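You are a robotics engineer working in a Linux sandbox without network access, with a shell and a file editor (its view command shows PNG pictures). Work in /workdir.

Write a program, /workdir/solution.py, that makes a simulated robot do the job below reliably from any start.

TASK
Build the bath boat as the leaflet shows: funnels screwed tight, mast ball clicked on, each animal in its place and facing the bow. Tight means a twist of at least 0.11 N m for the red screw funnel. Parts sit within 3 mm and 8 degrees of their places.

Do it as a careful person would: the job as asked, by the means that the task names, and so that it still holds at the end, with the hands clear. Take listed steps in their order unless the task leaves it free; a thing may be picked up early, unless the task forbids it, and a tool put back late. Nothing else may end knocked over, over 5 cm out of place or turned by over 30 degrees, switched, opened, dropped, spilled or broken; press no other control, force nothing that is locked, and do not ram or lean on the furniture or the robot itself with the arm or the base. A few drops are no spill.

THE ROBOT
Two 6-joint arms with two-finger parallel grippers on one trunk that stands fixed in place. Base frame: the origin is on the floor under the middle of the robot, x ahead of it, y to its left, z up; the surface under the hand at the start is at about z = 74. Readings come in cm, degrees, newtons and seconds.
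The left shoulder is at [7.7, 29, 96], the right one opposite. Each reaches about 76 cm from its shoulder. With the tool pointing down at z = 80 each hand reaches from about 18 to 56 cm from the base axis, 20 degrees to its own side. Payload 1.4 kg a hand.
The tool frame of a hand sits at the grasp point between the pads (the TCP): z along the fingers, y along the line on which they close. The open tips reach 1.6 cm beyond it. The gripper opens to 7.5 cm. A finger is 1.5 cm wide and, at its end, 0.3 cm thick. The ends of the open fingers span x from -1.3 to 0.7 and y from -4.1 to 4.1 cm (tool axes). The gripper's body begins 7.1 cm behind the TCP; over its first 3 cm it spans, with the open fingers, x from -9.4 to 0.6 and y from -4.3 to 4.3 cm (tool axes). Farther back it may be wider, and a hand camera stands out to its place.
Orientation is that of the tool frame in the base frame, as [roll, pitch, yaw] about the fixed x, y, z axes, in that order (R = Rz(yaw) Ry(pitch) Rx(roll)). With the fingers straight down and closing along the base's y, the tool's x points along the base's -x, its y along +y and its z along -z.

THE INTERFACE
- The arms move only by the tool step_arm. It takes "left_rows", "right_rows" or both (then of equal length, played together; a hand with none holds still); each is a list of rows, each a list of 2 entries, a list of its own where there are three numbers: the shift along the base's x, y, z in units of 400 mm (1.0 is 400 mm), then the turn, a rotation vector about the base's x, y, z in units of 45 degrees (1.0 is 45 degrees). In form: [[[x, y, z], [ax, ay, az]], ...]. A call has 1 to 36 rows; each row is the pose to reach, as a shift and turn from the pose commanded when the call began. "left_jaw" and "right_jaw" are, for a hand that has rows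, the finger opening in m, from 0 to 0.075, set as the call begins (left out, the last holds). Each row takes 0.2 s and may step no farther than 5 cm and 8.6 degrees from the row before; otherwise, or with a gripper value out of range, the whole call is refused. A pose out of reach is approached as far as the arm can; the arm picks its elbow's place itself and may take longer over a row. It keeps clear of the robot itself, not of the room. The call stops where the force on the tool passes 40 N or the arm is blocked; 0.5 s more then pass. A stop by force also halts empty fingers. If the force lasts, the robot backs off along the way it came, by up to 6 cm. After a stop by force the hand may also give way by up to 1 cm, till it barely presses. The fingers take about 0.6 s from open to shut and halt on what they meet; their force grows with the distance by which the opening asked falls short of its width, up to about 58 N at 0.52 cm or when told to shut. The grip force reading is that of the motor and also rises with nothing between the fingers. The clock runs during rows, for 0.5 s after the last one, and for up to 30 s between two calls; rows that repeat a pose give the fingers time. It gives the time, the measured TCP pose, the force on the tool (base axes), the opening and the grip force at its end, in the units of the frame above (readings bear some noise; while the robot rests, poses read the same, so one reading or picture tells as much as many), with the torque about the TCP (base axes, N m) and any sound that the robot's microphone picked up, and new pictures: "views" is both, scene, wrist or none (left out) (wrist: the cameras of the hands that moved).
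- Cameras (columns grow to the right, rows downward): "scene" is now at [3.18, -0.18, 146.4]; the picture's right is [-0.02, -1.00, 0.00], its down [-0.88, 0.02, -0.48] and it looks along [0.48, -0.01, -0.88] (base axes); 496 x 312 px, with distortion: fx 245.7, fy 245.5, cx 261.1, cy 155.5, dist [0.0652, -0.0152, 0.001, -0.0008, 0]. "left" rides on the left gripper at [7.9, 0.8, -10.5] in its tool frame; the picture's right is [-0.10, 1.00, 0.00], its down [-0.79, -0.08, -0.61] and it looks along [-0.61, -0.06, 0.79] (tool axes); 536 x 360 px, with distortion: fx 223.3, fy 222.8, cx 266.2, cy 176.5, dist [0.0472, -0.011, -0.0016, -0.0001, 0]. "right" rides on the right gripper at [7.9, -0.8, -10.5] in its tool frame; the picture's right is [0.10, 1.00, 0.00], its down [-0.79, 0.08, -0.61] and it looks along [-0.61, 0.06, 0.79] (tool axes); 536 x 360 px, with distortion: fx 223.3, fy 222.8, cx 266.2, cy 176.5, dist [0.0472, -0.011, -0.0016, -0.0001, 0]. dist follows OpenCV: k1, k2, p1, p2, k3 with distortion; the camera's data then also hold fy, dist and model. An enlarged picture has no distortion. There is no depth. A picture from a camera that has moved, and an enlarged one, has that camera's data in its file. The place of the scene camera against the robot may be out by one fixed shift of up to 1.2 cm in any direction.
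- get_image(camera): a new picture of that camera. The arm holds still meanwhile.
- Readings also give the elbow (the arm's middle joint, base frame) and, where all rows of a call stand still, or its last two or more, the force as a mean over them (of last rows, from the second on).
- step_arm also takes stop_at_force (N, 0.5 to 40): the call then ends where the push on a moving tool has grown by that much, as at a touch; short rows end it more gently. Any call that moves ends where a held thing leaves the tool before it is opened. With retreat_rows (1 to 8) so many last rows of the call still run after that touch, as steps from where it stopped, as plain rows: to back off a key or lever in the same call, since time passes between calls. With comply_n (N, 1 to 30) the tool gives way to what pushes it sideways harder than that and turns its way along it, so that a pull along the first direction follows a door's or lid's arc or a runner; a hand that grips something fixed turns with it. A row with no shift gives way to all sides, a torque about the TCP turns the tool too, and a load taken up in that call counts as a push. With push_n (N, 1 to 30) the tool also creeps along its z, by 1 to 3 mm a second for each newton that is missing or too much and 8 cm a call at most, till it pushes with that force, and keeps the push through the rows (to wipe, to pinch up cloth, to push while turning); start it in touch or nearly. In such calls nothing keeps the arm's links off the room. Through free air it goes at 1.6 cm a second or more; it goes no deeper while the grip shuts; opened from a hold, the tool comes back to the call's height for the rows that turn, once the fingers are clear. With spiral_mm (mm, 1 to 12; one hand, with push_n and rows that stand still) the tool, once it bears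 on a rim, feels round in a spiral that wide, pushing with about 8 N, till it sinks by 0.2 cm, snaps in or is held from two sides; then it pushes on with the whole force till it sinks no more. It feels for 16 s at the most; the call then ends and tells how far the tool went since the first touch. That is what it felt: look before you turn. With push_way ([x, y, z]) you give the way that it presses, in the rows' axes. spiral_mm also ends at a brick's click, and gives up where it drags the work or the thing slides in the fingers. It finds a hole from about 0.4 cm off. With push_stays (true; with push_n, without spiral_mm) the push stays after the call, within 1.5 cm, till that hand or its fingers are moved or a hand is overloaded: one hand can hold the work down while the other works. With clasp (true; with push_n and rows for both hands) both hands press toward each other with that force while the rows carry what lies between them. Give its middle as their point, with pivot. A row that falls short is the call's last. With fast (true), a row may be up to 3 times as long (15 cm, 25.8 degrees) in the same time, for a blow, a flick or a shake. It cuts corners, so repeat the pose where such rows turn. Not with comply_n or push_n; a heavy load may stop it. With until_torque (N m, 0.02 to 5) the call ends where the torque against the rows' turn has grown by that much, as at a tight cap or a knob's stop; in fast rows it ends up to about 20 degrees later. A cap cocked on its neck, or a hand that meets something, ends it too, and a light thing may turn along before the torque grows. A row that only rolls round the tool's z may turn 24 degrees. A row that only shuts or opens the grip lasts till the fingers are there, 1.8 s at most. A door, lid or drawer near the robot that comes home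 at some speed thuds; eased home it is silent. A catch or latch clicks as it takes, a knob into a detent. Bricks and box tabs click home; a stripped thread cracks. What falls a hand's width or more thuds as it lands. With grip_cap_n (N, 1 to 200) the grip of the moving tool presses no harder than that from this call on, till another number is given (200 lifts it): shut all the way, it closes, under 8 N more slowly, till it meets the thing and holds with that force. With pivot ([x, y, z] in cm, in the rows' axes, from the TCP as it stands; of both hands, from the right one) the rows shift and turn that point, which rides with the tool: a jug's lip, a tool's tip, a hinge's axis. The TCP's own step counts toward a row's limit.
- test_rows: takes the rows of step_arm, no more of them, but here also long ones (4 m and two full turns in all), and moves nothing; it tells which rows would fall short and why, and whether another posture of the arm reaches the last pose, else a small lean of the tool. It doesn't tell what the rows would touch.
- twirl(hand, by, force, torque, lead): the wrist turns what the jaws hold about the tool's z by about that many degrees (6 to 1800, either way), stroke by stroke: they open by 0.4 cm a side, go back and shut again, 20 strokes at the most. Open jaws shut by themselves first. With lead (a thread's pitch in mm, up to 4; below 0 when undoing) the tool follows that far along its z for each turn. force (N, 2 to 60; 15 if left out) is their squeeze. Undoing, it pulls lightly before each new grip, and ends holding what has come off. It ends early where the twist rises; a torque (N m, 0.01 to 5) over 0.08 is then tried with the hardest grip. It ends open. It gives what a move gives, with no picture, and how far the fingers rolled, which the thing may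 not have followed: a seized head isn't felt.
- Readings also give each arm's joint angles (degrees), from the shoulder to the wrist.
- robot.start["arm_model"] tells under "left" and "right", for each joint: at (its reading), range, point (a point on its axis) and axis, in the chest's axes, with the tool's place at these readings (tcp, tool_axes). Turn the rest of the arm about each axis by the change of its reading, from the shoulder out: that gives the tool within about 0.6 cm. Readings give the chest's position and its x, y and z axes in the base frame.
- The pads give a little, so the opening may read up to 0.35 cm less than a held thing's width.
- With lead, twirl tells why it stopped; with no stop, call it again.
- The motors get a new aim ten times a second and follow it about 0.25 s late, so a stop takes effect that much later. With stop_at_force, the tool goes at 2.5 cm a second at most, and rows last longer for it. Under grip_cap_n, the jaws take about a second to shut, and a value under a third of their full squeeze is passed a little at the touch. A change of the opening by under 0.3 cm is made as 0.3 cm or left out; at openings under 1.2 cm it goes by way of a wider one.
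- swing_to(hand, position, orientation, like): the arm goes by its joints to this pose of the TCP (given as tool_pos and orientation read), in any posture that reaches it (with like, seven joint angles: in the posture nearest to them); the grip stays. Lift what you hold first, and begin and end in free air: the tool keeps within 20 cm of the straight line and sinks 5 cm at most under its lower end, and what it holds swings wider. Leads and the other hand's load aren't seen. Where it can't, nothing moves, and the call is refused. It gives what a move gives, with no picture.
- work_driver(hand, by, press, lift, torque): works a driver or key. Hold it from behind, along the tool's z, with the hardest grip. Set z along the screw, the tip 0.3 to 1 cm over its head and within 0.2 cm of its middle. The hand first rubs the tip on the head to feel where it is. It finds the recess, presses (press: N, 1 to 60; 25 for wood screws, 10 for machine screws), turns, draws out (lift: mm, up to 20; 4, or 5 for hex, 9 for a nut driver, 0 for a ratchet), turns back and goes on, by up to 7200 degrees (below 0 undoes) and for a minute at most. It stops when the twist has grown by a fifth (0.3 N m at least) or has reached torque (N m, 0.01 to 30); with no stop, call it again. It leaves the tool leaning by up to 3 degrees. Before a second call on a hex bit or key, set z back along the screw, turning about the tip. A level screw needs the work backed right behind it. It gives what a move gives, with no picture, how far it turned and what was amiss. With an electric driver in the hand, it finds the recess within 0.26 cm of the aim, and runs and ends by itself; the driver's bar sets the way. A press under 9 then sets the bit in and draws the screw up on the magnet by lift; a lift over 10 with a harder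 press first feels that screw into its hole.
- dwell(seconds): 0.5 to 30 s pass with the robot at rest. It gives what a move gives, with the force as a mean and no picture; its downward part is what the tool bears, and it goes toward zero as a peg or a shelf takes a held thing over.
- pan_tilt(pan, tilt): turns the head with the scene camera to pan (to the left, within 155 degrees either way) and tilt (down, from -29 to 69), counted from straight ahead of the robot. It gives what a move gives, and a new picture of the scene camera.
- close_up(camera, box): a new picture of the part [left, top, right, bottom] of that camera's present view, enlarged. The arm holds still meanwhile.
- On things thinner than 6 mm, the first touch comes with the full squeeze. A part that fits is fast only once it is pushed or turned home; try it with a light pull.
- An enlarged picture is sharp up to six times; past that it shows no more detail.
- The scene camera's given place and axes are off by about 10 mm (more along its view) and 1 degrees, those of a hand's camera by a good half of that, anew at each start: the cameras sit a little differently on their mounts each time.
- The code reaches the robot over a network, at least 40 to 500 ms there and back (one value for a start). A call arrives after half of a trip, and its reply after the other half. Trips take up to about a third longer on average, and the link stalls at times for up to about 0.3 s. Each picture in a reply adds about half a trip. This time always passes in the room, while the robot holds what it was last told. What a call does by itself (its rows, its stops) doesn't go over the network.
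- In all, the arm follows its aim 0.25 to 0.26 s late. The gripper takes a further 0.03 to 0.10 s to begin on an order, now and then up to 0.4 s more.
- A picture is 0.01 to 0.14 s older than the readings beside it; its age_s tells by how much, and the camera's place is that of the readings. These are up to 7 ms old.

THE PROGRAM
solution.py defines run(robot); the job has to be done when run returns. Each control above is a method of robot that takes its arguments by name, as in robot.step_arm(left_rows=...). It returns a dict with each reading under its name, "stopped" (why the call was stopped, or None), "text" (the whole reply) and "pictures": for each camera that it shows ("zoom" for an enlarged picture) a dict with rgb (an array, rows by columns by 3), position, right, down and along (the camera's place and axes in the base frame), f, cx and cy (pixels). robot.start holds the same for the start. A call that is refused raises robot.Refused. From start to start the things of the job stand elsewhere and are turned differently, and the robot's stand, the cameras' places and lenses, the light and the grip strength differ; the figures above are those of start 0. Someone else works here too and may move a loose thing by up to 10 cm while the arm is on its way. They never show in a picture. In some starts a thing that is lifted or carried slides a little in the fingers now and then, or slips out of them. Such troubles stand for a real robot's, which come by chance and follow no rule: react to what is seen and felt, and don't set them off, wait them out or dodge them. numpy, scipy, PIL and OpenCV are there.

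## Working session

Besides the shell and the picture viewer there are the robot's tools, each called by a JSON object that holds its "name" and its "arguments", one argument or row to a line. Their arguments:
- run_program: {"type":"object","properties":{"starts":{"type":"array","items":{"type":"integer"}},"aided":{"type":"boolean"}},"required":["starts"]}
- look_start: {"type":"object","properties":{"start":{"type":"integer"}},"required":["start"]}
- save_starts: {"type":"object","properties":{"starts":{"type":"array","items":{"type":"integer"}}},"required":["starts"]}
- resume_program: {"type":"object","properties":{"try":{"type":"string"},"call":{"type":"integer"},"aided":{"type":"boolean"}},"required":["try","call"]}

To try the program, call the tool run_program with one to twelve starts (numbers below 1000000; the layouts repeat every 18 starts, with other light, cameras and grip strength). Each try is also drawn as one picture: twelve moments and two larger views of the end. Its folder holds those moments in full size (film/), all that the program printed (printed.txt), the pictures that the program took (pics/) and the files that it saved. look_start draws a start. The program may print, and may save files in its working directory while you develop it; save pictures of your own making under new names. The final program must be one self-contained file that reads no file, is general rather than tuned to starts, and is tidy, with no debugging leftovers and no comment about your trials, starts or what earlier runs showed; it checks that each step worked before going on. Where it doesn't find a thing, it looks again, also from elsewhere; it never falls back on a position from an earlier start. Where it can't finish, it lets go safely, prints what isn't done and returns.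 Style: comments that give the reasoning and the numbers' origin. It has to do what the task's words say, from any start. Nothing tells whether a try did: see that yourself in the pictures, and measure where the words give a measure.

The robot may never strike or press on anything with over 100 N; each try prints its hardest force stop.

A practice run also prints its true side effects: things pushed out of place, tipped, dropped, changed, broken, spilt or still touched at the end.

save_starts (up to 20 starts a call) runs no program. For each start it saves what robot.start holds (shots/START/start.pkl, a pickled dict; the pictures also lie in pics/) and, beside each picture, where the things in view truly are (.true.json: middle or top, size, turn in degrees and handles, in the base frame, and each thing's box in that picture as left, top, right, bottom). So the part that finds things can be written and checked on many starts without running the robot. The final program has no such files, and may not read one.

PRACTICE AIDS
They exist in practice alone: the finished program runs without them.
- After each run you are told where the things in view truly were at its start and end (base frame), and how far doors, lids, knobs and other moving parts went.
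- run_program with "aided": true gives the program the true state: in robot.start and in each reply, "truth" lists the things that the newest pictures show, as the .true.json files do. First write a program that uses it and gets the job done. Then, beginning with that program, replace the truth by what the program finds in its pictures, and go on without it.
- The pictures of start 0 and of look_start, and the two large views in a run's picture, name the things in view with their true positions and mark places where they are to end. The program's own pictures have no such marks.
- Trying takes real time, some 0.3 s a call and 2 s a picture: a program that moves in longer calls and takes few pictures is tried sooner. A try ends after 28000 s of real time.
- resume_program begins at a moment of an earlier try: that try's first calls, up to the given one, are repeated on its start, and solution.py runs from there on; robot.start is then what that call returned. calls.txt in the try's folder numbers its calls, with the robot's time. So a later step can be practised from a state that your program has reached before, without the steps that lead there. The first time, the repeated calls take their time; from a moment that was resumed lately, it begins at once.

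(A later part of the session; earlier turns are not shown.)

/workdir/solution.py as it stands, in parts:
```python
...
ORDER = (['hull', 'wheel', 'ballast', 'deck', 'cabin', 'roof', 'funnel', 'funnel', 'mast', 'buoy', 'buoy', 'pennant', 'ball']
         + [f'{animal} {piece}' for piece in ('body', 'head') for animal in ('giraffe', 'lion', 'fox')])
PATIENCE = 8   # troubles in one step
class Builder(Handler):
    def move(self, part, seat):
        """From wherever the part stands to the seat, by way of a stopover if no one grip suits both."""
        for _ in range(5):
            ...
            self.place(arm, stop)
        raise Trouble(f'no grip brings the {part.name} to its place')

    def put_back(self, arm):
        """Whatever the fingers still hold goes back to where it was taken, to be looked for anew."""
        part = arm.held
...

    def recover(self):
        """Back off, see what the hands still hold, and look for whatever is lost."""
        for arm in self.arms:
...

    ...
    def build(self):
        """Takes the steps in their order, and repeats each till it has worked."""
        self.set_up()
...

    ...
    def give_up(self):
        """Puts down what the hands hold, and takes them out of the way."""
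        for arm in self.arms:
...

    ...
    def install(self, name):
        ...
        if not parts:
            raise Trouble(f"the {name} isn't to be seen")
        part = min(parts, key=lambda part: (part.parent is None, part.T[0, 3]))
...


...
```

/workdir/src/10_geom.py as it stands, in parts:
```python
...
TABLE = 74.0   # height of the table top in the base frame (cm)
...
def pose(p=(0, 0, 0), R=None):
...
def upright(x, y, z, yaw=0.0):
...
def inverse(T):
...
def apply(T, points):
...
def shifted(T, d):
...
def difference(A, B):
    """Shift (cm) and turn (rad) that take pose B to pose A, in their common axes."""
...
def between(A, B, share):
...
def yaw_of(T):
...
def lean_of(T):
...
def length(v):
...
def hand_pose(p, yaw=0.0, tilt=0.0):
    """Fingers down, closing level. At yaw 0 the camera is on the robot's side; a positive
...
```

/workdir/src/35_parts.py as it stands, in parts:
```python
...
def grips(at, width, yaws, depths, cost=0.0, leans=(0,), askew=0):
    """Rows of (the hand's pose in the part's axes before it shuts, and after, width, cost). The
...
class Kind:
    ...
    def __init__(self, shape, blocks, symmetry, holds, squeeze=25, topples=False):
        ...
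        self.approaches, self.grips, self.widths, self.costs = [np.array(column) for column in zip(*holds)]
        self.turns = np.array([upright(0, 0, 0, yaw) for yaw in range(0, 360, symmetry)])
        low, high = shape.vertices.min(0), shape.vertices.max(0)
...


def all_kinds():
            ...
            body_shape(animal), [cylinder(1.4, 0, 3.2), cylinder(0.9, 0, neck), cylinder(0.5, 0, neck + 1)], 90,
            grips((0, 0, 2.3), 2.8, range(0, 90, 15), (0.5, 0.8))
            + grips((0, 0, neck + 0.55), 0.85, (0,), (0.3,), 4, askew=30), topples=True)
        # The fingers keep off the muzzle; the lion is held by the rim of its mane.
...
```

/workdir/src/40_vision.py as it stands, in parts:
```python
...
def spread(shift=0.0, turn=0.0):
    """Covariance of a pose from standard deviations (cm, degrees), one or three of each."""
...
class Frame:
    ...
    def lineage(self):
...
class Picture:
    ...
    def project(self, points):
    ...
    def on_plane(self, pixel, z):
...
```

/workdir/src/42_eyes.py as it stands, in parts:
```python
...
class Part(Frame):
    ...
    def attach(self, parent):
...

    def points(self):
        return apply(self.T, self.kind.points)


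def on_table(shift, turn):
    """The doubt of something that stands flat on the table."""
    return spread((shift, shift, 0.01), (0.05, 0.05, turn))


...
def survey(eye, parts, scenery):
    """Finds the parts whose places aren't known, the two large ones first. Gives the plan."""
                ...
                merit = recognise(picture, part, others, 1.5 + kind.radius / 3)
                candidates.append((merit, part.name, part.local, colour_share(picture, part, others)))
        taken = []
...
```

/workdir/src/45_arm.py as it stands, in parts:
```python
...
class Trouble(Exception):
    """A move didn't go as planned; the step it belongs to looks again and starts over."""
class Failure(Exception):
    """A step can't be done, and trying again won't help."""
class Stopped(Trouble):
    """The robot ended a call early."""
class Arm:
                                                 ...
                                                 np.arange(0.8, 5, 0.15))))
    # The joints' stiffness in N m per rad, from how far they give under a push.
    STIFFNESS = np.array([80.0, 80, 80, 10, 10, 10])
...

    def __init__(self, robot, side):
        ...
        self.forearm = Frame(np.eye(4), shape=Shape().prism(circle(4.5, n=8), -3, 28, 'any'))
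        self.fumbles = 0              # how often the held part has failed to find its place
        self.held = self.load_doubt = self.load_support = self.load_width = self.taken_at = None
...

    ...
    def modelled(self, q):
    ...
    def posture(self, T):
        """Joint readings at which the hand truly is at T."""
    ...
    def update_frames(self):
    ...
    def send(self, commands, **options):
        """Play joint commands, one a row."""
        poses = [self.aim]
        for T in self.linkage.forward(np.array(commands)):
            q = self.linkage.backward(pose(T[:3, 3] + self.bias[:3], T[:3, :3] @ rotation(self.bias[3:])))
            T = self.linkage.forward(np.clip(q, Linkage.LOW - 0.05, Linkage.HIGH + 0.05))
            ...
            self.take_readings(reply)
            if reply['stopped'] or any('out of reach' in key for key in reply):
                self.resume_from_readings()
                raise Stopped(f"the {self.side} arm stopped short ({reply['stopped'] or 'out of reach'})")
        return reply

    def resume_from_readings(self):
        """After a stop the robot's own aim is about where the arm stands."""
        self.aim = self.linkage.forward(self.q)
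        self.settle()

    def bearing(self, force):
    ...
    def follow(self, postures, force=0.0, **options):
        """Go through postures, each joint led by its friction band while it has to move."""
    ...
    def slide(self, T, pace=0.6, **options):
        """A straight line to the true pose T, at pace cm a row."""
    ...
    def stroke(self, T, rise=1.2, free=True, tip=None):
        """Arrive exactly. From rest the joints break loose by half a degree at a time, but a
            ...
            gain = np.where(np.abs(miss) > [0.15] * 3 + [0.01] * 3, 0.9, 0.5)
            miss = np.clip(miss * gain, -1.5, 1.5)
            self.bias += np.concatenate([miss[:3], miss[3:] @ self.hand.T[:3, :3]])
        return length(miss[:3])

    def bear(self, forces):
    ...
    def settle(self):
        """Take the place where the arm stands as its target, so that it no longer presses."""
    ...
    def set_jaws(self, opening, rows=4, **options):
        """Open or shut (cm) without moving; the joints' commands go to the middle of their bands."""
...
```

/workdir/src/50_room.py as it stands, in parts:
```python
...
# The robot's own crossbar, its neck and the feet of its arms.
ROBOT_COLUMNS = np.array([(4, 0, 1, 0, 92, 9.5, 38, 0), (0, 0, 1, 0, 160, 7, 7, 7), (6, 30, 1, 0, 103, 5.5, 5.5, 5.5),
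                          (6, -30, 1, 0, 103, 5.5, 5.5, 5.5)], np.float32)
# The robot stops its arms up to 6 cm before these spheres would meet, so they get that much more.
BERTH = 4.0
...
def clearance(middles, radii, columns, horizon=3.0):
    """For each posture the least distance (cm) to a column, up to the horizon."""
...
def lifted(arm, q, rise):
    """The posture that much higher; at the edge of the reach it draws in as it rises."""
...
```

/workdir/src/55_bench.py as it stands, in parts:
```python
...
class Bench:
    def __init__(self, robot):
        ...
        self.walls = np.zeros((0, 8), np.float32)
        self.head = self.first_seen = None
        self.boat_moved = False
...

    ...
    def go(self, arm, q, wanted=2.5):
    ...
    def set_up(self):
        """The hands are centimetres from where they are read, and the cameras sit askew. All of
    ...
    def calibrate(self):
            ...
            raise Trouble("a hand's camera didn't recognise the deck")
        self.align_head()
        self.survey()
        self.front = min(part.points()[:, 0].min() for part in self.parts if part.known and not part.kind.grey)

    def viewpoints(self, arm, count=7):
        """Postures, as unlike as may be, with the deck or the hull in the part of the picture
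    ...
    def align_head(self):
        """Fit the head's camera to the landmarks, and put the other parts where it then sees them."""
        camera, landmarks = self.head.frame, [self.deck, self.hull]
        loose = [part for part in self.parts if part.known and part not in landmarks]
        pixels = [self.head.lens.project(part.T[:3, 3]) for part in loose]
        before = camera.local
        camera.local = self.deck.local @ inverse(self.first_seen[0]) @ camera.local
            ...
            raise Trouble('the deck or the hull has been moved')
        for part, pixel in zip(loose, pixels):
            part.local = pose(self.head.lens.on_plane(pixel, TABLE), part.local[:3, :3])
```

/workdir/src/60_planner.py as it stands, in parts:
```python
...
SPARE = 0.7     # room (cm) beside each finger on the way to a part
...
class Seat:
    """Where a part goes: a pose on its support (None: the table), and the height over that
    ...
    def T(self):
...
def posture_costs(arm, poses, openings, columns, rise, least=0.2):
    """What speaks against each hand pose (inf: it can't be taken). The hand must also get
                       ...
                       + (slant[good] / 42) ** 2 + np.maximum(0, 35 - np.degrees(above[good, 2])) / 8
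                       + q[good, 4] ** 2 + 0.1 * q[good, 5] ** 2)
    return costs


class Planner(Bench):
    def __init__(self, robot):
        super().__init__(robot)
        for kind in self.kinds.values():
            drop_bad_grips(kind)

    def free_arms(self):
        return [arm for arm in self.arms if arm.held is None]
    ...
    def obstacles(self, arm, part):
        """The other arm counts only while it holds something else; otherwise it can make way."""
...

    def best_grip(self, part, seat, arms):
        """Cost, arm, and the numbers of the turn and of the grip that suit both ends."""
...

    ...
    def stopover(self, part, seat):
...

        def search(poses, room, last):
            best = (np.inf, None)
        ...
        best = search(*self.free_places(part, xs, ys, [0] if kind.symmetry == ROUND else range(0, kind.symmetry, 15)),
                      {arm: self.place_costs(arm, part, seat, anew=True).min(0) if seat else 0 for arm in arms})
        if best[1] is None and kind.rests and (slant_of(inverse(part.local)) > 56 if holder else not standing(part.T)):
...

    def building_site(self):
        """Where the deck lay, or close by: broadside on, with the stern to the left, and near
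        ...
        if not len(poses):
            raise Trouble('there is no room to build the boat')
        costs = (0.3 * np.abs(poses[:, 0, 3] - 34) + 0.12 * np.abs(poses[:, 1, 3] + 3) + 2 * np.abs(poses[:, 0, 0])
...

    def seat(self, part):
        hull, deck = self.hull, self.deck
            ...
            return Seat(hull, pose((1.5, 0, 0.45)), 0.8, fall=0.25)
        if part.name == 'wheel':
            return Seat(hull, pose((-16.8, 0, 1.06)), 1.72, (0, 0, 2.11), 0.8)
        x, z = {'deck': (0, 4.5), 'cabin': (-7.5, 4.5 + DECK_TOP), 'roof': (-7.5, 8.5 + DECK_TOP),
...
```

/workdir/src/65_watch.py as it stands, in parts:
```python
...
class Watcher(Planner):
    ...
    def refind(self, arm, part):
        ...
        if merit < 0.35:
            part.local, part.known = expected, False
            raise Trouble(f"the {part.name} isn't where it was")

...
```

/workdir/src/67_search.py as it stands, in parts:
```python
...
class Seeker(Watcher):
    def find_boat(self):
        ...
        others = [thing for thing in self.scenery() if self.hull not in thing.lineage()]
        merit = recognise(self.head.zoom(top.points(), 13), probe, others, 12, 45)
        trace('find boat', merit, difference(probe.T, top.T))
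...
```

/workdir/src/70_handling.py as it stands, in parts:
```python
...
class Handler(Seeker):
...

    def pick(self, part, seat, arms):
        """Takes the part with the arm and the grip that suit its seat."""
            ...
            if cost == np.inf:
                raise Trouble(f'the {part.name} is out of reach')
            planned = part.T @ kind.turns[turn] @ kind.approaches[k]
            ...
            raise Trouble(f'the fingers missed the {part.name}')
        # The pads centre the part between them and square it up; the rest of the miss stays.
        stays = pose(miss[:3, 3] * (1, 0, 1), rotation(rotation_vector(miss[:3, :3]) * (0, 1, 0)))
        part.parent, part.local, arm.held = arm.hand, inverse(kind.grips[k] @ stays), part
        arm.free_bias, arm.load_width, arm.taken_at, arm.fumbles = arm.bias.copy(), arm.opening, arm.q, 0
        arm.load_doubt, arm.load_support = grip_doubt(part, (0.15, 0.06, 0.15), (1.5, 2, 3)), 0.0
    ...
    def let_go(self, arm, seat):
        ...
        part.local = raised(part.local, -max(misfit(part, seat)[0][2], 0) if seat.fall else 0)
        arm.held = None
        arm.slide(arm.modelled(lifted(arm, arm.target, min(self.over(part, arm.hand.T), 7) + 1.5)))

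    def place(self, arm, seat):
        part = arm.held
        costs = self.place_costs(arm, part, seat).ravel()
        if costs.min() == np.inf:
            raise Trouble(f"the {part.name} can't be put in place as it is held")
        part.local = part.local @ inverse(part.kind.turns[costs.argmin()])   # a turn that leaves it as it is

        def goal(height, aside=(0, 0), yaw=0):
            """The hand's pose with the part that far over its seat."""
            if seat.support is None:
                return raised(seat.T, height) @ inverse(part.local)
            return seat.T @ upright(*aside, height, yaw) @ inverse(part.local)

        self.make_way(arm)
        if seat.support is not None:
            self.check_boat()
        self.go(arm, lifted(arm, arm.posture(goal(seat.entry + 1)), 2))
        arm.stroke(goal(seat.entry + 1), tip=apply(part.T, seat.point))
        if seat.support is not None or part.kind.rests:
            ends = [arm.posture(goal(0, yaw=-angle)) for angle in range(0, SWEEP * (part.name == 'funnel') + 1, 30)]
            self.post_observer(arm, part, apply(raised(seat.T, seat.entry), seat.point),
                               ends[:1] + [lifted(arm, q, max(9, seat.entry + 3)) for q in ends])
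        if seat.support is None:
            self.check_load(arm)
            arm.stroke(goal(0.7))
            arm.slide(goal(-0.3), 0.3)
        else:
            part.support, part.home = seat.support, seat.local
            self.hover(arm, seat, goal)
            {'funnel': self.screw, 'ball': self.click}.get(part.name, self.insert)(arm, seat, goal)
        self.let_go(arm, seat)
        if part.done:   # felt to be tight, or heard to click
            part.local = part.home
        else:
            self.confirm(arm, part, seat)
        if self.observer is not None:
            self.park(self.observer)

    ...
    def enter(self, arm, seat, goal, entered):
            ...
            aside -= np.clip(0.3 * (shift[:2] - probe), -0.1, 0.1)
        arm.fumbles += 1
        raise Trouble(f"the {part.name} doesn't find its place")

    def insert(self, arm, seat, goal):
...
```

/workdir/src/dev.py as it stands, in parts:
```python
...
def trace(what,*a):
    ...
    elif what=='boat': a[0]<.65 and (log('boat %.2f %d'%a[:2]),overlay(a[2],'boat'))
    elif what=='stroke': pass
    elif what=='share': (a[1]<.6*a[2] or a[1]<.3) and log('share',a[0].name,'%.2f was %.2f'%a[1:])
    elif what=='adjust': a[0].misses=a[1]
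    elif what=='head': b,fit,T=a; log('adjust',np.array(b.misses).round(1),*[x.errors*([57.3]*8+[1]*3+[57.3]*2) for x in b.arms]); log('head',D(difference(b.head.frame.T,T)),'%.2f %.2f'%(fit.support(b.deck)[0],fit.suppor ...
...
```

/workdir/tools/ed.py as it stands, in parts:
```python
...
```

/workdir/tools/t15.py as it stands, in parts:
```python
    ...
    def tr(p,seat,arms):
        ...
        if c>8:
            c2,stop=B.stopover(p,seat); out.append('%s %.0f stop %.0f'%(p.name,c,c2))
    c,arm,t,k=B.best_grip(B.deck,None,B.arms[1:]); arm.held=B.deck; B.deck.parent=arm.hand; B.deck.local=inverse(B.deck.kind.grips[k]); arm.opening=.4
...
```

```bash
cd /workdir/tools && cat > e50.py <<'E'
from ed import *
# parts
sub('35_parts.py',"""            grips((0, 0, 2.3), 2.8, range(0, 90, 15), (0.5, 0.8))
            + grips((0, 0, neck + 0.55), 0.85, (0,), (0.3,), 4, askew=30), topples=True)""","""            grips((0, 0, 2.3), 2.8, range(0, 90, 15), (0.5, 0.8)), topples=True)""")
sub('35_parts.py',"""        self.turns = np.array(""","""        self.doubted = []   # places where one seemed to be but couldn't be taken
        self.turns = np.array(""")
# survey
sub('42_eyes.py',"""                candidates.append((merit, part.name""","""                merit -= 0.25 * sum(length(part.T[:2, 3] - place) < 3 for place in kind.doubted)
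                candidates.append((merit, part.name""")
sub('42_eyes.py',"""    def points(self):
        return apply(self.T, self.kind.points)
""","""    def points(self):
        return apply(self.T, self.kind.points)

    def doubt(self):
        \"\"\"It is to be looked for anew, with less trust in what is seen here from afar.\"\"\"
        self.known = False
        self.kind.doubted.append(self.T[:2, 3].copy())
""")
# arm
sub('45_arm.py',"""        self.fumbles = 0 ""","""        self.trail = collections.deque(maxlen=80)   # the latest commands
        self.cornered = False         # the robot has held the arm back from itself
        self.shunned = []             # postures in which the present step has gone wrong
        self.fumbles = 0 """)
sub('45_arm.py',"""        poses = [self.aim]
""","""        poses = [self.aim]
        self.trail.extend(commands)
""")
sub('45_arm.py',"""            if reply['stopped'] or any('out of reach' in key for key in reply):
                self.resume_from_readings()
                raise Stopped(f"the {self.side} arm stopped short ({reply['stopped'] or 'out of reach'})")
        return reply

    def resume_from_readings(self):
        \"\"\"After a stop the robot's own aim is about where the arm stands.\"\"\"
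        self.aim = self.linkage.forward(self.q)
        self.settle()
""","""            self.cornered = any('out of reach' in key for key in reply)
            if reply['stopped'] or self.cornered:
                self.aim = self.linkage.forward(self.q)   # after a stop, the robot's own aim is about there
                self.settle()
                raise Stopped(f"the {self.side} arm stopped short ({reply['stopped'] or 'out of reach'})")
        return reply

    def back_off(self):
        \"\"\"3 cm back along the last rows. At the edge of what the robot allows, any other way may fall short too.\"\"\"
        way = np.array(self.trail)
        gaps = np.linalg.norm(self.linkage.forward(way)[:, :3, 3] - self.aim[:3, 3], axis=1)
        clear = np.flatnonzero(gaps[:gaps.argmin()] > 3)
        self.shunned.append(way[-1])
        if len(clear):
            self.follow([way[clear[-1]]] * 2)
""")
sub('45_arm.py',"""            miss = np.clip(miss * gain, -1.5, 1.5)
            self.bias += np.concatenate([miss[:3], miss[3:] @ self.hand.T[:3, :3]])
        return length(miss[:3])
""","""            miss *= gain
            self.bias = np.clip(self.bias + np.concatenate([miss[:3], miss[3:] @ self.hand.T[:3, :3]]),
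                                -self.MOST_BIAS, self.MOST_BIAS)
""")
sub('45_arm.py',"""    # The joints' stiffness""","""    # Sag and friction make a stroke miss by no more than this (cm, rad); beyond it the hand has met something.
    MOST_BIAS = np.array([0.4, 0.4, 0.7, 0.02, 0.02, 0.02])
    # The joints' stiffness""")
# room
cut('50_room.py',"ROBOT_COLUMNS = ","# The robot stops","""ROBOT_COLUMNS = np.array([(4, 0, 1, 0, 88, 14, 44, 1), (0, 0, 1, 0, 160, 7, 7, 7), (6, 30, 1, 0, 105, 7.2, 7.2, 7.2),
                          (6, -30, 1, 0, 105, 7.2, 7.2, 7.2)], np.float32)
""")
# bench
sub('55_bench.py',"""        self.align_head()
        self.survey()
""","""        self.align_head()
        for part in self.parts[2:]:   # the calibrated camera tells the small parts apart far better
            part.known = False
        self.survey()
""")
sub('55_bench.py',"""        \"\"\"Fit the head's camera to the landmarks, and put the other parts where it then sees them.\"\"\"
        camera, landmarks = self.head.frame, [self.deck, self.hull]
        loose = [part for part in self.parts if part.known and part not in landmarks]
        pixels = [self.head.lens.project(part.T[:3, 3]) for part in loose]
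""","""        \"\"\"Fits the head's camera to the landmarks.\"\"\"
        camera, landmarks = self.head.frame, [self.deck, self.hull]
""")
sub('55_bench.py',"""        for part, pixel in zip(loose, pixels):
            part.local = pose(self.head.lens.on_plane(pixel, TABLE), part.local[:3, :3])
""","")
sub('55_bench.py',"self.head = self.first_seen = None","self.head = self.first_seen = self.site = None")
# planner
sub('60_planner.py',"""                       + q[good, 4] ** 2 + 0.1 * q[good, 5] ** 2)
    return costs
""","""                       + q[good, 4] ** 2 + 0.1 * q[good, 5] ** 2
                       + sum(5 * np.exp(-10 * ((q[good] - bad) ** 2).sum(1)) for bad in arm.shunned))
    return costs


def awkwardness(sites):
    \"\"\"The boat is best built broadside on, with the stern to the left, and near enough
    for the hands to come down straight on the mast's top and on the far socket.\"\"\"
    return (0.3 * np.abs(sites[..., 0, 3] - 34) + 0.12 * np.abs(sites[..., 1, 3] + 3)
            + 2 * np.abs(np.arctan2(sites[..., 0, 0], -sites[..., 1, 0])))
""")
cut('60_planner.py',"    def best_grip(","        def search(","""    def later_costs(self, part, seat, arms):
        \"\"\"For each arm, what its grips are going to cost at the seat, if there is one.\"\"\"
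        return {arm: self.place_costs(arm, part, seat, anew=True).min(0) if seat else 0 for arm in arms}

    def best_grip(self, part, later):
        \"\"\"Cost, arm, and the numbers of the turn and of the grip that suit both ends.\"\"\"
        options = []
        for arm, costs in later.items():
            costs = costs + self.pick_costs(arm, part, part.T)
            options.append((costs.min(), arm, *np.unravel_index(costs.argmin(), costs.shape)))
        return min(options, key=lambda option: option[0])

    def standing_room(self, part, poses, without=()):
        \"\"\"At each pose, the part's distance from the other things and its overhang at the table's front.\"\"\"
        points = part.kind.points[apply(poses[0], part.kind.points)[:, 2] < TABLE + 6]
        points = (points @ poses[:, :3, :3].transpose(0, 2, 1) + poses[:, None, :3, 3]).astype(np.float32)
        columns = self.columns(self.arms[0], [other for other in self.parts if part in other.lineage()] + list(without), False)
        return (clearance(points, np.zeros(points.shape[1], np.float32), columns, 5),
                self.front - points[:, :, 0].min(1))

    def free_places(self, part, xs, ys, yaws, without=(), rest=np.eye(4)):
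        \"\"\"Poses on the table where the part could be put, and its distances from the others.\"\"\"
        poses = np.array([upright(x, y, TABLE, yaw) for x in xs for y in ys for yaw in yaws]) @ rest
        room, overhang = self.standing_room(part, poses, without)
        good = (room > 1) & (overhang <= part.kind.radius / 6)
        return poses[good], room[good]

    def stopover(self, part, seat, first=None):
        \"\"\"Where to put a part down and take it anew if no one grip suits both ends, and the cost.
        first: for each arm that may do the first leg, what its grips cost where the part is now.\"\"\"
        kind, holder = part.kind, self.holder(part)
        arms = self.free_arms() + ([holder] if holder else [])
        first = first or ({holder: 0} if holder else {arm: self.pick_costs(arm, part, part.T).min(0) for arm in arms})

""")
sub('60_planner.py',"""                      {arm: self.place_costs(arm, part, seat, anew=True).min(0) if seat else 0 for arm in arms})""","""                      self.later_costs(part, seat, arms))""")
cut('60_planner.py',"    def building_site(","    def seat(","""    def building_sites(self):
        \"\"\"Poses for the hull where the deck lay at first, or close by; the best one first.\"\"\"
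        x, y = self.first_seen[0][:2, 3]
        poses, room = self.free_places(self.hull, x + np.arange(-6, 12), y + np.arange(-12, 13, 1.5),
                                       (-102, -96, -90, -84, -78), [self.deck] * (not self.hull.done))
        return poses[np.argsort(awkwardness(poses) + 0.35 * np.maximum(3.5 - room, 0) ** 2)]

""")
sub('60_planner.py',"""            return Seat(hull, pose((-16.8, 0, 1.06)), 1.72, (0, 0, 2.11), 0.8)""","""            return Seat(hull, pose((-16.8, 0, 1.06)), 3.45, (0, 0, 2.11), 0.8)""")
sub('60_planner.py',"""        if part.name == 'wheel':
            return""","""        if part.name == 'wheel':   # its paddles enter between the bearings before the axle does
            return""")
# watch
sub('65_watch.py',"""            part.local, part.known = expected, False
            raise Trouble(f"the {part.name} isn't where it was")""","""            part.local = expected
            if part.done:
                self.boat_moved = True
            else:
                part.doubt()
            raise Trouble(f"the {part.name} isn't where it was")""")
sub('67_search.py',"probe, others, 12, 45)","probe, others, 12, 60)")
# handling
cut('70_handling.py',"    def pick(","        # The pads centre","""    def grasp(self, part, later):
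        \"\"\"Shuts on the part with the arm and the grip that suit what comes later.
        Gives the arm, and the hand's pose in the part's axes.\"\"\"
        kind = part.kind
        for attempt in range(4):
            cost, arm, turn, k = self.best_grip(part, later)
            if cost == np.inf:
                raise Trouble(f'the {part.name} is out of reach')
            planned = part.T @ kind.turns[turn] @ kind.approaches[k]
            self.make_way(arm)
            self.go(arm, lifted(arm, arm.posture(planned), min(self.over(part, planned), 7) + 2.5))
            arm.set_jaws(kind.widths[k] + 2 * SPARE)
            arm.stroke(arm.modelled(arm.target))
            self.refind(arm, part)
            goal = part.T @ kind.turns[turn] @ kind.approaches[k]
            change = difference(goal, planned)
            if (length(change[:3]) < 1.5 and length(change[3:]) < 0.25 * (1 + attempt)
                    and self.pick_costs(arm, part, part.T)[turn, k] < np.inf):
                break
            if self.best_grip(part, {arm: later[arm]})[0] < cost + 2:
                later = {arm: later[arm]}
        else:
            raise Trouble(f"the {part.name} doesn't keep still")
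        self.come_down(arm, part, goal)
        miss = inverse(goal) @ arm.hand.T
        arm.set_jaws(0, 6, grip_cap_n=kind.squeeze)
        trace('grip', part, arm, cost, 'tilt', 180 - lean_of(goal), 'miss', miss[:3, 3], 'width', kind.widths[k], arm.opening,
              np.degrees(arm.q).round())
        if arm.opening < 0.6 * kind.widths[k] - 0.1:
            arm.set_jaws(kind.widths[k] + 2 * SPARE)
            arm.shunned.append(arm.q)
            raise Trouble(f'the fingers missed the {part.name}')
""")
sub('70_handling.py',"""        part.parent, part.local, arm.held = arm.hand, inverse(kind.grips[k] @ stays), part
""","""        return arm, kind.grips[k] @ stays

    def come_down(self, arm, part, goal):
        q = arm.posture(goal)
        arm.stroke(arm.modelled(lifted(arm, q, self.over(part, goal) + 0.5)))
        arm.slide(arm.modelled(lifted(arm, q, 0.6)))
        arm.stroke(goal, free=False)
        arm.settle()

    def leave(self, arm, part):
        arm.slide(arm.modelled(lifted(arm, arm.target, min(self.over(part, arm.hand.T), 7) + 1.5)))

    def pick(self, part, later):
        arm, grip = self.grasp(part, later)
        part.parent, part.local, arm.held = arm.hand, inverse(grip), part
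""")
sub('70_handling.py',"""        arm.held = None
        arm.slide(arm.modelled(lifted(arm, arm.target, min(self.over(part, arm.hand.T), 7) + 1.5)))
""","""        arm.held = None
        self.leave(arm, part)

    def tow(self):
        \"\"\"Slides the boat to a better site, if there is a clear way to one. The hand takes
        the topmost of the parts that the posts run through.\"\"\"
        hull, start = self.hull, self.hull.local
        handle = [part for part in self.parts if part.done and part.name in ('hull', 'deck', 'cabin', 'roof')][-1]
        for site in self.building_sites()[:150:3]:
            way = np.array([between(start, site, share) for share in np.linspace(0, 1, 30)])
            room = self.standing_room(hull, way)[0]
            if awkwardness(site) > awkwardness(start) - 0.5 or room.min() < min(room[0], 1) - 0.2:
                continue
            later = dict.fromkeys(self.free_arms(), 0)
            for hull.local in way[14::15]:
                later = {arm: costs + self.pick_costs(arm, handle, handle.T) for arm, costs in later.items()}
            hull.local = start
            if self.best_grip(handle, later)[0] < np.inf:
                break
        else:
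            return
        arm, _ = self.grasp(handle, later)
        start, hold = hull.local, inverse(hull.local) @ arm.hand.T
        self.site, self.boat_moved = site, True
        try:
            arm.follow([arm.posture(between(start, site, share) @ hold) for share in np.linspace(0, 1, 36)[1:]])
        finally:
            hull.local = levelled(arm.hand.T @ inverse(hold))
            arm.settle()
            arm.set_jaws(arm.opening + 2 * SPARE)
        trace('tow', handle, arm, start, site, hull.local)
        self.leave(arm, handle)

    def trim(self, pennant):
        \"\"\"Under the ball the pennant can't be lifted any more. The fingers turn it
        by closing on its flag where that ought to be, 20 degrees at a time.\"\"\"
        seat, opening = self.seat(pennant), 4.0

        def pinches():
            turn = misfit(pennant, seat)[2]
            return seat.T @ upright(0, 0, 0, turn - np.clip(turn, -20, 20)) @ np.array(
                [row[0] for row in grips((-2.9, 0, 2.3), 0, (0, 180), (0.6,))])

        costs = [posture_costs(arm, pinches(), opening, self.obstacles(arm, pennant), 0) for arm in self.arms]
        number, k = np.unravel_index(np.argmin(costs), np.shape(costs))
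        arm = self.arms[number]
        if np.min(costs) == np.inf:
            raise Trouble("the pennant's flag is out of reach")
        self.make_way(arm)
        self.go(arm, lifted(arm, arm.posture(pinches()[k]), 4))
        arm.set_jaws(opening)
        arm.stroke(arm.modelled(arm.target))
        self.refind(arm, pennant)
        self.come_down(arm, pennant, pinches()[k])
        arm.set_jaws(0.25, 6)
        pennant.local = pennant.local @ upright(0, 0, 0, -np.clip(misfit(pennant, seat)[2], -20, 20))
        arm.set_jaws(opening)
        self.leave(arm, pennant)
""")
sub('70_handling.py',"""        arm.fumbles += 1
        raise Trouble(f"the {part.name} doesn't find its place")""","""        arm.fumbles += 1
        arm.shunned.append(arm.q)
        raise Trouble(f"the {part.name} doesn't find its place")""")
E
python e50.py && cat > ../src/80_job.py <<'E'
# --------------------------------------------------------------------------
# The job
# --------------------------------------------------------------------------

# The leaflet's steps.
ORDER = (['hull', 'wheel', 'ballast', 'deck', 'cabin', 'roof', 'funnel', 'funnel', 'mast', 'buoy', 'buoy', 'pennant', 'ball']
         + [f'{animal} {piece}' for piece in ('body', 'head') for animal in ('giraffe', 'lion', 'fox')])
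PATIENCE = 8   # troubles in one step


class Builder(Handler):
    def to_do(self):
        names = ORDER.copy()
        for part in self.parts:
            if part.done:
                names.remove(part.name)
        return names

    def build(self):
        """Takes the steps in their order, and repeats each till it has worked."""
        self.set_up()
        troubles, shaken, finished = collections.Counter(), not all(part.known for part in self.parts), False
        while not finished:
            left = len(self.to_do())
            try:
                if shaken:
                    self.recover()
                shaken = False
                trace('=====', len(ORDER) + 1 - len(self.to_do()), (self.to_do() + ['end'])[0])
                if self.hull.done and troubles[left] < 4 and awkwardness(self.hull.T) > awkwardness(self.site) + 0.7:
                    self.tow()
                    self.recover()
                if self.to_do():
                    self.take_step(self.to_do()[0])
                else:
                    finished = self.check_work()
            except (Trouble, ValueError) as trouble:   # a fit that is left without data raises ValueError
                trace('TROUBLE', trouble)
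                troubles[left] += 1
                if troubles[left] > PATIENCE:
                    raise Failure(trouble)
                shaken = True

    def take_step(self, name):
        if name == 'hull':
            self.bring_hull()
        else:
            for arm in self.arms:
                if arm.held is not None and arm.held.name != name:
                    self.put_down(arm, self.seat(self.deck) if arm.held is self.deck else None)
            self.install(name)
        for arm in self.arms:
            arm.shunned.clear()

    def bring_hull(self):
        """The deck lies where the boat is best built. The right hand holds it aside, in a grip
        with which it can be put down elsewhere, while the left one brings the hull there."""
        hull, deck, right = self.hull, self.deck, self.arms[1]
        sites = self.building_sites()
        if not len(sites):
            raise Trouble('there is no room to build the boat')
        self.site = sites[0]
        if right.held is None:
            first, start = {right: self.pick_costs(right, deck, deck.T).min(0)}, hull.local
            hull.local = self.site
            later = self.later_costs(deck, self.stopover(deck, self.seat(deck), first)[1] or self.seat(deck), [right])
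            hull.local = start
            self.pick(deck, later)
        edge = min(apply(T, hull.kind.points)[:, 1].min() for T in (hull.T, self.site))
        aside = lifted(right, right.target, TABLE + 17 - right.hand.T[2, 3])
        while apply(right.modelled(aside) @ deck.local, deck.kind.points)[:, 1].max() > edge - 6:
            aside[0] -= 0.03
        self.go(right, aside)
        self.move(hull, Seat(None, self.site))
        hull.done = True

    def install(self, name):
        if len(self.free_arms()) == 2:
            self.check_table()
        parts = [part for part in self.parts if part.name == name and not part.done and part.known]
        if not parts:
            raise Trouble(f"the {name} isn't to be seen")
        part = min(parts, key=lambda part: (part.parent is None, part.T[0, 3]))
        seat = self.seat(part)
        if self.holder(part) is None and seated(part, seat) and name != 'funnel':   # it has dropped into place
            part.attach(seat.support)
            part.support, part.home = seat.support, seat.local
        else:
            self.move(part, seat)
        part.done = True

    def move(self, part, seat):
        """From wherever the part stands to the seat, by way of a stopover if no one grip suits both."""
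        for _ in range(5):
            arm = self.holder(part)
            if arm is None:
                self.make_room(part)
                later = self.later_costs(part, seat, self.free_arms())
                cost = self.best_grip(part, later)[0]
                detour, stop = self.stopover(part, seat) if cost > 8 else (np.inf, None)
                arm = self.pick(part, self.later_costs(part, stop, later) if detour + 5 < cost else later)
            cost = self.place_costs(arm, part, seat).min() + 6 * arm.fumbles ** 2
            detour, stop = self.stopover(part, seat) if cost > 9 else (np.inf, None)
            if cost < detour + 5 or stop is None:
                return self.place(arm, seat)
            trace('stopover', part, stop.T, cost, detour)
            self.place(arm, stop)
        raise Trouble(f'no grip brings the {part.name} to its place')

    def make_room(self, part):
        """If no grip is to be had, neighbours that keep the fingers from the part are put elsewhere."""

        def cost_without(others):
            for other in others:
                other.known = False
            cost = self.best_grip(part, dict.fromkeys(self.free_arms(), 0))[0]
            for other in others:
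                other.known = True
            return cost

        near = [other for other in self.parts if other.known and other.parent is None and not other.done
                and other is not part and length((other.T - part.T)[:3, 3]) < 16]
        while cost_without([]) == np.inf:
            if cost_without(near) == np.inf:
                part.doubt()
                raise Trouble(f'the {part.name} is out of reach')
            other = min(near, key=lambda other: (cost_without([other]), length((other.T - part.T)[:3, 3])))
            near.remove(other)
            stop = self.stopover(other, None)[1]
            trace('make room', other, stop and stop.T)
            if stop is not None:
                self.put_down(self.pick(other, self.later_costs(other, stop, self.free_arms())))

    def put_down(self, arm, seat=None):
        """Wherever there is room, so that it can be taken again for the seat."""
        self.make_way(arm)
        self.check_load(arm)
        stop = self.stopover(arm.held, seat)[1]
        if stop is not None:
            self.place(arm, stop)

    def check_work(self):
        """The pennant and the heads are loose, and a hand may have brushed them since they were
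        put on. Gives whether all are as they should be; if so, the hands are clear."""
        for part in [part for part in self.parts if part.name == 'pennant' or part.name.endswith('head')]:
            seat = self.seat(part)
            arm = self.look_from_above(apply(part.T, (0, 0, part.kind.height)), self.arms)
            if arm is None:
                continue
            self.post_observer(arm, part, apply(part.T, part.kind.middle), [arm.q])
            guesses = [part.local] + [part.home @ upright(0, 0, 0, yaw) for yaw in (15, -15, 35, -35, 60, -60)]
            support = self.locate(arm, part, spread(0.2, 4), guesses)
            trace('check', part, *misfit(part, seat), support)
            if part.name == 'pennant':
                if support > 0.4 and abs(misfit(part, seat)[2]) > 4.5:
                    self.trim(part)
                    raise Trouble("the pennant doesn't point aft")
            elif support < 0.4 or not seated(part, seat):
                part.done, part.known = False, support >= 0.4
                raise Trouble(f"the {part.name} isn't in its place")
        for arm in self.arms:
            self.park(arm)
        return True

    def put_back(self, arm):
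        """Whatever the fingers still hold goes back to where it was taken, to be looked for anew."""
        part = arm.held
        if arm.opening > 0.6 * arm.load_width:
            self.go(arm, lifted(arm, arm.taken_at, 3))
            arm.slide(arm.modelled(arm.taken_at))
        part.attach(None)
        part.known, arm.held, arm.bias = False, None, arm.free_bias
        arm.set_jaws(arm.load_width + 2 * SPARE)
        arm.slide(arm.modelled(lifted(arm, arm.target, 3)))

    def recover(self):
        """Back off, see what the hands still hold, and look for whatever is lost."""
        for arm in self.arms:
            part = arm.held
            if part is not None and part.done:
                self.let_go(arm, Seat(part.support, part.home))
            elif arm.cornered:
                arm.back_off()
            if arm.held is not None and (arm.opening < 0.6 * arm.load_width or not part.known):
                self.put_back(arm)
        lost = self.boat_moved or not all(part.known for part in self.parts)
        for arm in sorted(self.arms, key=lambda arm: (arm.held is not None, -arm.hand.T[2, 3])):
            if self.room(arm, self.columns(arm, other_arm=False)) < 1.5:
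                arm.slide(arm.modelled(lifted(arm, arm.target, 3)))
            if lost or arm.held is None:
                self.park(arm)
        if lost:
            self.search()

    def give_up(self):
        """Puts down what the hands hold, and takes them out of the way."""
        for arm in self.arms:
            with contextlib.suppress(Trouble):
                if arm.held is not None and arm.held.known:
                    self.put_down(arm)
            with contextlib.suppress(Trouble):
                if arm.held is not None:
                    self.put_back(arm)
                self.park(arm)
E
cd .. && tools/go.sh '{}'; cat tools/t15.py tools/t22.py | head -90
```

```text
from lib import *
import lib
lib.trace=lambda *a:0
class R: pass
ORDER=['wheel','ballast','deck','cabin','roof','funnel','funnel','mast','buoy','buoy','pennant','ball']+[a+' body' for a in('giraffe','fox','lion')]+[a+' head' for a in('giraffe','fox','lion')]
for n in map(int,sys.argv[1:] or range(18)):
    R.start=pickle.load(open(f'shots/{n}/start.pkl','rb')); B=Planner(R); t0=time.time()
    if n==0: print({k:len(v.grips) for k,v in B.kinds.items()})
    for k,T in map(true_pose,truth(n)):
        p=next((p for p in B.parts if p.name==k and not p.known),None)
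        if p: p.local=T; p.known=True
    for a in B.arms: a.q=a.target=a.linkage.backward(hand_pose((22,46*a.sign,98),45*a.sign,15)); a.update_frames()
    B.first_seen=[B.deck.T]; B.front=min(p.points()[:,0].min() for p in B.parts if p.known); site=B.building_site(); out=['site %s %.0f'%(site.T[:2,3].round(),yaw_of(site.T))]
    def tr(p,seat,arms):
        c,arm,*_=B.best_grip(p,seat,arms)
        if c>8:
            c2,stop=B.stopover(p,seat); out.append('%s %.0f stop %.0f'%(p.name,c,c2))
    c,arm,t,k=B.best_grip(B.deck,None,B.arms[1:]); arm.held=B.deck; B.deck.parent=arm.hand; B.deck.local=inverse(B.deck.kind.grips[k]); arm.opening=.4
    B.deck.known=False; tr(B.hull,site,B.arms[:1]); B.hull.local=site.T; B.hull.done=True; B.deck.known=True
    c,stop=B.stopover(B.deck,B.seat(B.deck)); out.append('deck aside %.1f %s %.0f'%(c,stop.T[:2,3].round(),yaw_of(stop.T)) if stop else 'NO DECK PLACE'); arm.held=None; B.deck.parent=None; B.deck.local=stop.T
    for k in ORDER[1:]:
        p=next(p for p in B.parts if p.name==k and not p.done); seat=B.seat(p)
        if p.known: tr(p,seat,B.arms)
        p.local=seat.local; p.parent=seat.support; p.known=p.done=True
    print(n,'; '.join(out),'%.0fs'%(time.time()-t0))
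# offline: grips and observers over the whole job
from lib import *
import lib
lib.trace=lambda *a:0
class R: pass
for n in map(int,sys.argv[1:]):
    R.start=pickle.load(open(f'shots/{n}/start.pkl','rb')); B=Builder(R); t0=time.time()
    for k,T in map(true_pose,truth(n)):
        p=next((p for p in B.parts if p.name==k and not p.known),None)
        if p: p.local=T; p.known=True
    def park():
        for a in B.arms: a.q=a.target=a.linkage.backward(hand_pose((22,46*a.sign,98),45*a.sign,15)); a.update_frames()
    park()
    B.first_seen=[B.deck.T]; B.front=min(p.points()[:,0].min() for p in B.parts if p.known); site=B.building_site(); print(n,'site %s %.0f'%(site.T[:2,3].round(),yaw_of(site.T)))
    B.hull.local=site.T; B.hull.done=True; B.deck.known=False
    for k in ORDER[1:]:
        p=next(p for p in B.parts if p.name==k and not p.done); seat=B.seat(p); kind=p.kind; park()
        o=[(B.place_costs(a,p,seat)+kind.costs) for a in B.arms]; i=int(np.argmin([c.min() for c in o])); arm=B.arms[i]; t,g=np.unravel_index(o[i].argmin(),o[i].shape)
        direct=B.best_grip(p,seat,B.arms)[0] if p.known else -1
        p.known=True; arm.held=p; p.parent=arm.hand; p.local=inverse(kind.turns[t]@kind.grips[g]); arm.opening=kind.widths[g]
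        goal=lambda h,yaw=0: seat.T@upright(0,0,h,yaw)@inverse(p.local)
        arm.q=arm.target=arm.posture(goal(seat.entry+1)); arm.update_frames()
        ends=[arm.posture(goal(0,-a)) for a in range(0,SWEEP*(k=='funnel')+1,30)]; other=B.other(arm); target=apply(raised(seat.T,seat.entry),seat.point)
        cols=np.vstack([B.columns(other),arm_columns(arm,ends[:1]+[lifted(arm,q,max(9,seat.entry+3)) for q in ends])]); t1=time.time()
        c,q=B.viewpoint(other,target,(15,45),[p.points(),B.boat_points(target)],cols,unit(target-arm.camera.T[:3,3]))
        s=''
        if q is not None: d=target-(other.modelled(q)@other.camera.local)[:3,3]; s='q %s dist %.0f elev %.0f cross %.0f'%(np.degrees(q).round().astype(int),length(d),-np.degrees(np.arcsin(unit(d)[2])),np.degrees(np.arccos(unit(d)@unit(target-arm.camera.T[:3,3]))))
        print('  %-13s %-5s place %.1f (other %.1f) direct %.1f tilt %3.0f yaw %4.0f | obs %.1f %s %.1fs'%(k,arm.side,o[i].min(),o[1-i].min(),direct,np.degrees(np.arcsin(-arm.hand.T[2,0])),wrapped(yaw_of(arm.hand.T)+180),c,s,time.time()-t1))
        arm.held=None; p.local=seat.local; p.parent=seat.support; p.known=p.done=True
```

```bash
cd /workdir/tools && python - <<'E'
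from ed import *
sub('42_eyes.py',"""        self.known = False
        self.kind.doubted.append(self.T[:2, 3].copy())""","""        self.attach(None)
        self.known = False
        self.kind.doubted.append(self.T[:2, 3].copy())""")
sub('80_job.py',"""                part.done, part.known = False, support >= 0.4
                raise""","""                part.done = False
                if support < 0.4:
                    part.doubt()
                raise""")
sub('65_watch.py',"""            part.attach(None)
            part.known = False
            raise Trouble(f"the {part.name} isn't where it was put")""","""            part.doubt()
            raise Trouble(f"the {part.name} isn't where it was put")""")
sub('dev.py',"""    elif what=='stroke': pass""","""    elif what=='stroke': pass
    elif what=='TROUBLE' and isinstance(a[0],ValueError):
        import traceback; log('TROUBLE ValueError',traceback.format_exc())""")
E
cat > t15.py <<'E'
from lib import *
import lib
lib.trace=lambda *a:0
class R: pass
class Planned(Exception): pass
for n in map(int,sys.argv[1:] or range(18)):
    R.start=pickle.load(open(f'shots/{n}/start.pkl','rb')); B=Builder(R); t0=time.time()
    for k,T in map(true_pose,truth(n)):
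        p=next((p for p in B.parts if p.name==k and not p.known),None)
        if p: p.local=T; p.known=True
    for a in B.arms: a.q=a.target=a.linkage.backward(hand_pose((22,46*a.sign,98),45*a.sign,15)); a.update_frames()
    B.first_seen=[B.deck.T]; B.front=min(p.points()[:,0].min() for p in B.parts if p.known); site=B.site=B.building_sites()[0]; out=['site %s %.0f'%(site[:2,3].round(),yaw_of(site))]
    def tr(p,seat,arms):
        c,arm,*_=B.best_grip(p,B.later_costs(p,seat,arms))
        if c>8:
            c2,stop=B.stopover(p,seat); out.append('%s %.0f/%.0f'%(p.name,c,c2))
    hull,deck,right=B.hull,B.deck,B.arms[1]
    first, start = {right: B.pick_costs(right, deck, deck.T).min(0)}, hull.local
    hull.local = site; c0,stop=B.stopover(deck, B.seat(deck), first)
    later = B.later_costs(deck, stop or B.seat(deck), [right]); hull.local = start
    c,arm,t,k=B.best_grip(B.deck,later); arm.held=B.deck; B.deck.parent=arm.hand; B.deck.local=inverse(B.deck.kind.grips[k]); arm.opening=.4
    B.deck.known=False; tr(B.hull,Seat(None,site),B.arms[:1]); B.hull.local=site; B.hull.done=True; B.deck.known=True
    c,stop=B.stopover(B.deck,B.seat(B.deck)); out.append('deck aside %.1f %.1f %s %.0f'%(c0,c,stop.T[:2,3].round(),yaw_of(stop.T)) if stop else 'NO DECK PLACE'); arm.held=None; B.deck.parent=None; B.deck.local=stop.T
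    def grasp(part,later): raise Planned(B.best_grip(part,later))
    B.grasp=grasp; tows=[]
    for k in ORDER[1:]:
        p=next(p for p in B.parts if p.name==k and not p.done); seat=B.seat(p)
        if k in('wheel','cabin','roof','mast','ball','fox head'):
            for _ in range(50):
                d=B.random.uniform(-7,7,2); T=shifted(site,(*d,0))@upright(0,0,0,B.random.uniform(-45,45))
                if B.standing_room(hull,T[None])[0][0]>.5 and awkwardness(T)>awkwardness(site)+.7: break
            hull.local=T
            try: B.tow(); tows.append('-')
            except Planned as e: tows.append('%.0f'%e.args[0][0])
            hull.local=site
        if p.known: tr(p,seat,B.arms)
        p.local=seat.local; p.parent=seat.support; p.known=p.done=True
    pennant=[p for p in B.parts if p.name=='pennant'][0]; hands=pennant.T@np.array([row[0] for row in grips((-2.9, 0, 2.3), 0, (0, 180), (0.6,))])
    print(n,'; '.join(out),'tows',*tows,'trim',['%.1f'%posture_costs(a,hands,4.,B.obstacles(a,pennant),0).min() for a in B.arms],'%.0fs'%(time.time()-t0),flush=True)
E
cd .. && (python tools/t15.py 0 1 2 3 4 5 6 7 8 > /tmp/a.txt 2>&1 & python tools/t15.py 9 10 11 12 13 14 15 16 17 > /tmp/b.txt 2>&1; wait); cat /tmp/a.txt /tmp/b.txt | cut -c1-330
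```

```text
0 site [34. -2.] -90; deck aside 0.6 0.5 [56. -9.] -75; lion body inf/3; lion head inf/4; fox head inf/6 tows 0 0 2 6 11 11 trim ['0.4', '0.6'] 17s
1 site [34. -7.] -90; deck aside 0.4 0.4 [57. -9.] -75; buoy 21/7; lion body inf/6; lion head 10/3 tows 0 0 2 6 11 12 trim ['0.4', '0.2'] 12s
2 site [34. -4.] -90; deck aside 0.3 0.2 [54. -9.] -90; lion body inf/4; lion head inf/5; fox head 12/7 tows 0 0 2 4 12 11 trim ['0.4', '0.4'] 13s
3 site [39. -3.] -90; deck aside 0.7 0.6 [56. -9.] -90; wheel 10/8; ballast inf/4; buoy 16/6; lion body 10/6; giraffe head inf/4; lion head 11/3 tows 0 0 9 6 12 18 trim ['0.4', '0.6'] 13s
4 site [35. -2.] -90; deck aside 2.1 1.7 [51.  6.] -75; ballast 15/6; pennant inf/2; lion body inf/4; fox body inf/4; fox head inf/8 tows 0 0 2 5 11 12 trim ['0.4', '0.6'] 15s
5 site [35.  2.] -96; deck aside 0.5 0.3 [51. -3.] -105; cabin 13/6; giraffe body 21/5; lion head inf/8; fox head 8/6 tows - 0 1 3 4 11 trim ['0.4', '0.6'] 16s
6 site [35. -4.] -90; deck aside 0.3 0.3 [53. -9.] -90; buoy 14/4; lion body inf/5; fox body inf/7; lion head 10/4; fox head inf/7 tows 0 0 5 5 12 12 trim ['0.4', '0.4'] 17s
7 site [34. -2.] -90; deck aside 0.2 0.1 [ 40. -42.] 150; buoy 25/8; pennant inf/9; lion body inf/4; giraffe head inf/4 tows 0 0 2 4 12 11 trim ['0.4', '0.6'] 14s
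8 site [34. -0.] -90; deck aside 1.3 1.2 [49.  0.] -105; lion body inf/4; lion head 10/3 tows 0 0 2 3 12 11 trim ['0.4', '0.6'] 10s
9 site [ 34. -16.] -90; deck aside 0.3 0.3 [ 53. -18.] -105; buoy 17/7; lion body inf/5; giraffe head inf/3; lion head inf/6; fox head 8/7 tows 0 0 2 12 12 12 trim ['0.8', '0.2'] 17s
10 site [34. -4.] -90; hull inf/4; deck aside 0.5 0.4 [ 57. -15.] -75 tows 0 0 1 4 10 11 trim ['0.4', '0.5'] 10s
11 site [35. -3.] -90; deck aside 0.5 0.4 [ 50. -12.] -105; lion body inf/4; lion head inf/11; fox head inf/7 tows 0 0 1 5 11 12 trim ['0.4', '0.6'] 16s
12 site [36. -3.] -90; hull inf/4; deck aside 1.2 1.1 [55. -6.] -90; lion body 22/5; giraffe head 17/2; lion head 10/4; fox head 10/6 tows 0 0 5 5 10 11 trim ['0.4', '0.6'] 16s
13 site [34. -3.] -90; deck aside 0.4 0.3 [ 56. -42.] 135; lion body inf/7; lion head 13/4 tows 0 0 2 6 12 12 trim ['0.4', '0.6'] 13s
14 site [37.  5.] -90; deck aside 1.0 0.7 [52.  3.] -90; cabin 13/3; lion body 21/6; lion head 10/5; fox head inf/8 tows 0 0 2 3 4 12 trim ['0.4', '1.8'] 17s
15 site [36.  2.] -90; deck aside 0.4 0.4 [54. -9.] -90; buoy 21/7; lion body inf/5; fox body inf/6; lion head inf/8; fox head 9/6 tows 0 0 2 3 4 11 trim ['0.4', '0.6'] 17s
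16 site [35. -4.] -90; deck aside 0.8 0.7 [55. -6.] -75; lion body inf/5; lion head inf/5; fox head 8/7 tows 0 0 5 5 10 11 trim ['0.4', '0.5'] 13s
17 site [34. -3.] -90; deck aside 0.2 0.2 [ 51. -12.] -105; lion body inf/4; fox body inf/6; fox head inf/16 tows 0 0 2 5 12 12 trim ['0.4', '0.6'] 13s
```

```bash
cd /workdir/tools && python - <<'E'
from ed import *
cut('70_handling.py',"    def tow(","        arm, _ = self.grasp(handle","""    def tow_plan(self):
        \"\"\"A better site to which the boat can slide freely, one of the parts that the posts
        run through as a handle, and what that handle's grips cost on the way.\"\"\"
        hull, start = self.hull, self.hull.local
        handles = [part for part in self.parts if part.done and part.name in ('hull', 'deck', 'cabin', 'roof')]
        for site in self.building_sites()[:150:3]:
            way = np.array([between(start, site, share) for share in np.linspace(0, 1, 30)])
            room = self.standing_room(hull, way)[0]
            if awkwardness(site) < awkwardness(start) - 0.5 and room.min() > min(room[0], 1) - 0.2:
                later = {handle: dict.fromkeys(self.free_arms(), 0) for handle in handles}
                for hull.local, handle, arm in itertools.product(way[14::15], handles, self.free_arms()):
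                    later[handle][arm] += self.pick_costs(arm, handle, handle.T)
                hull.local = start
                costs = {handle: self.best_grip(handle, later[handle])[0] for handle in handles}
                handle = min(costs, key=costs.get)
                if costs[handle] < np.inf:
                    return site, handle, later[handle]

    def tow(self, site, handle, later):
        hull = self.hull
""")
sub('80_job.py',"""                if self.hull.done and troubles[left] < 4 and awkwardness(self.hull.T) > awkwardness(self.site) + 0.7:
                    self.tow()
                    self.recover()
""","""                if self.hull.done and troubles[left] < 4:
                    self.bring_boat_back()
""")
sub('80_job.py',"""    def install(self""","""    def bring_boat_back(self):
        \"\"\"If someone has pushed it to the table's edge, or to where it is hard to reach.\"\"\"
        plan = awkwardness(self.hull.T) > awkwardness(self.site) + 0.7 and self.tow_plan()
        if plan:
            self.tow(*plan)
            self.recover()

    def install(self""")
E
sed -i 's/            try: B.tow(); tows.append(.-.)/            pl=B.tow_plan(); tows.append("%s%.0f"%(pl[1].name[0],B.best_grip(*pl[1:])[0]) if pl else "-")/; /except Planned/d' t15.py; cd ..; python tools/t15.py 0 3 5 9 | sed 's/.*tows/tows/'
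```

```text
tows h0 d0 d0 d3 d3 r11 trim ['0.4', '0.6'] 11s
tows h0 d0 d0 d1 d3 d11 trim ['0.4', '0.6'] 9s
tows - d0 d0 d0 d3 r11 trim ['0.4', '0.6'] 11s
tows h0 d0 d1 d3 d4 d11 trim ['0.8', '0.2'] 12s
```

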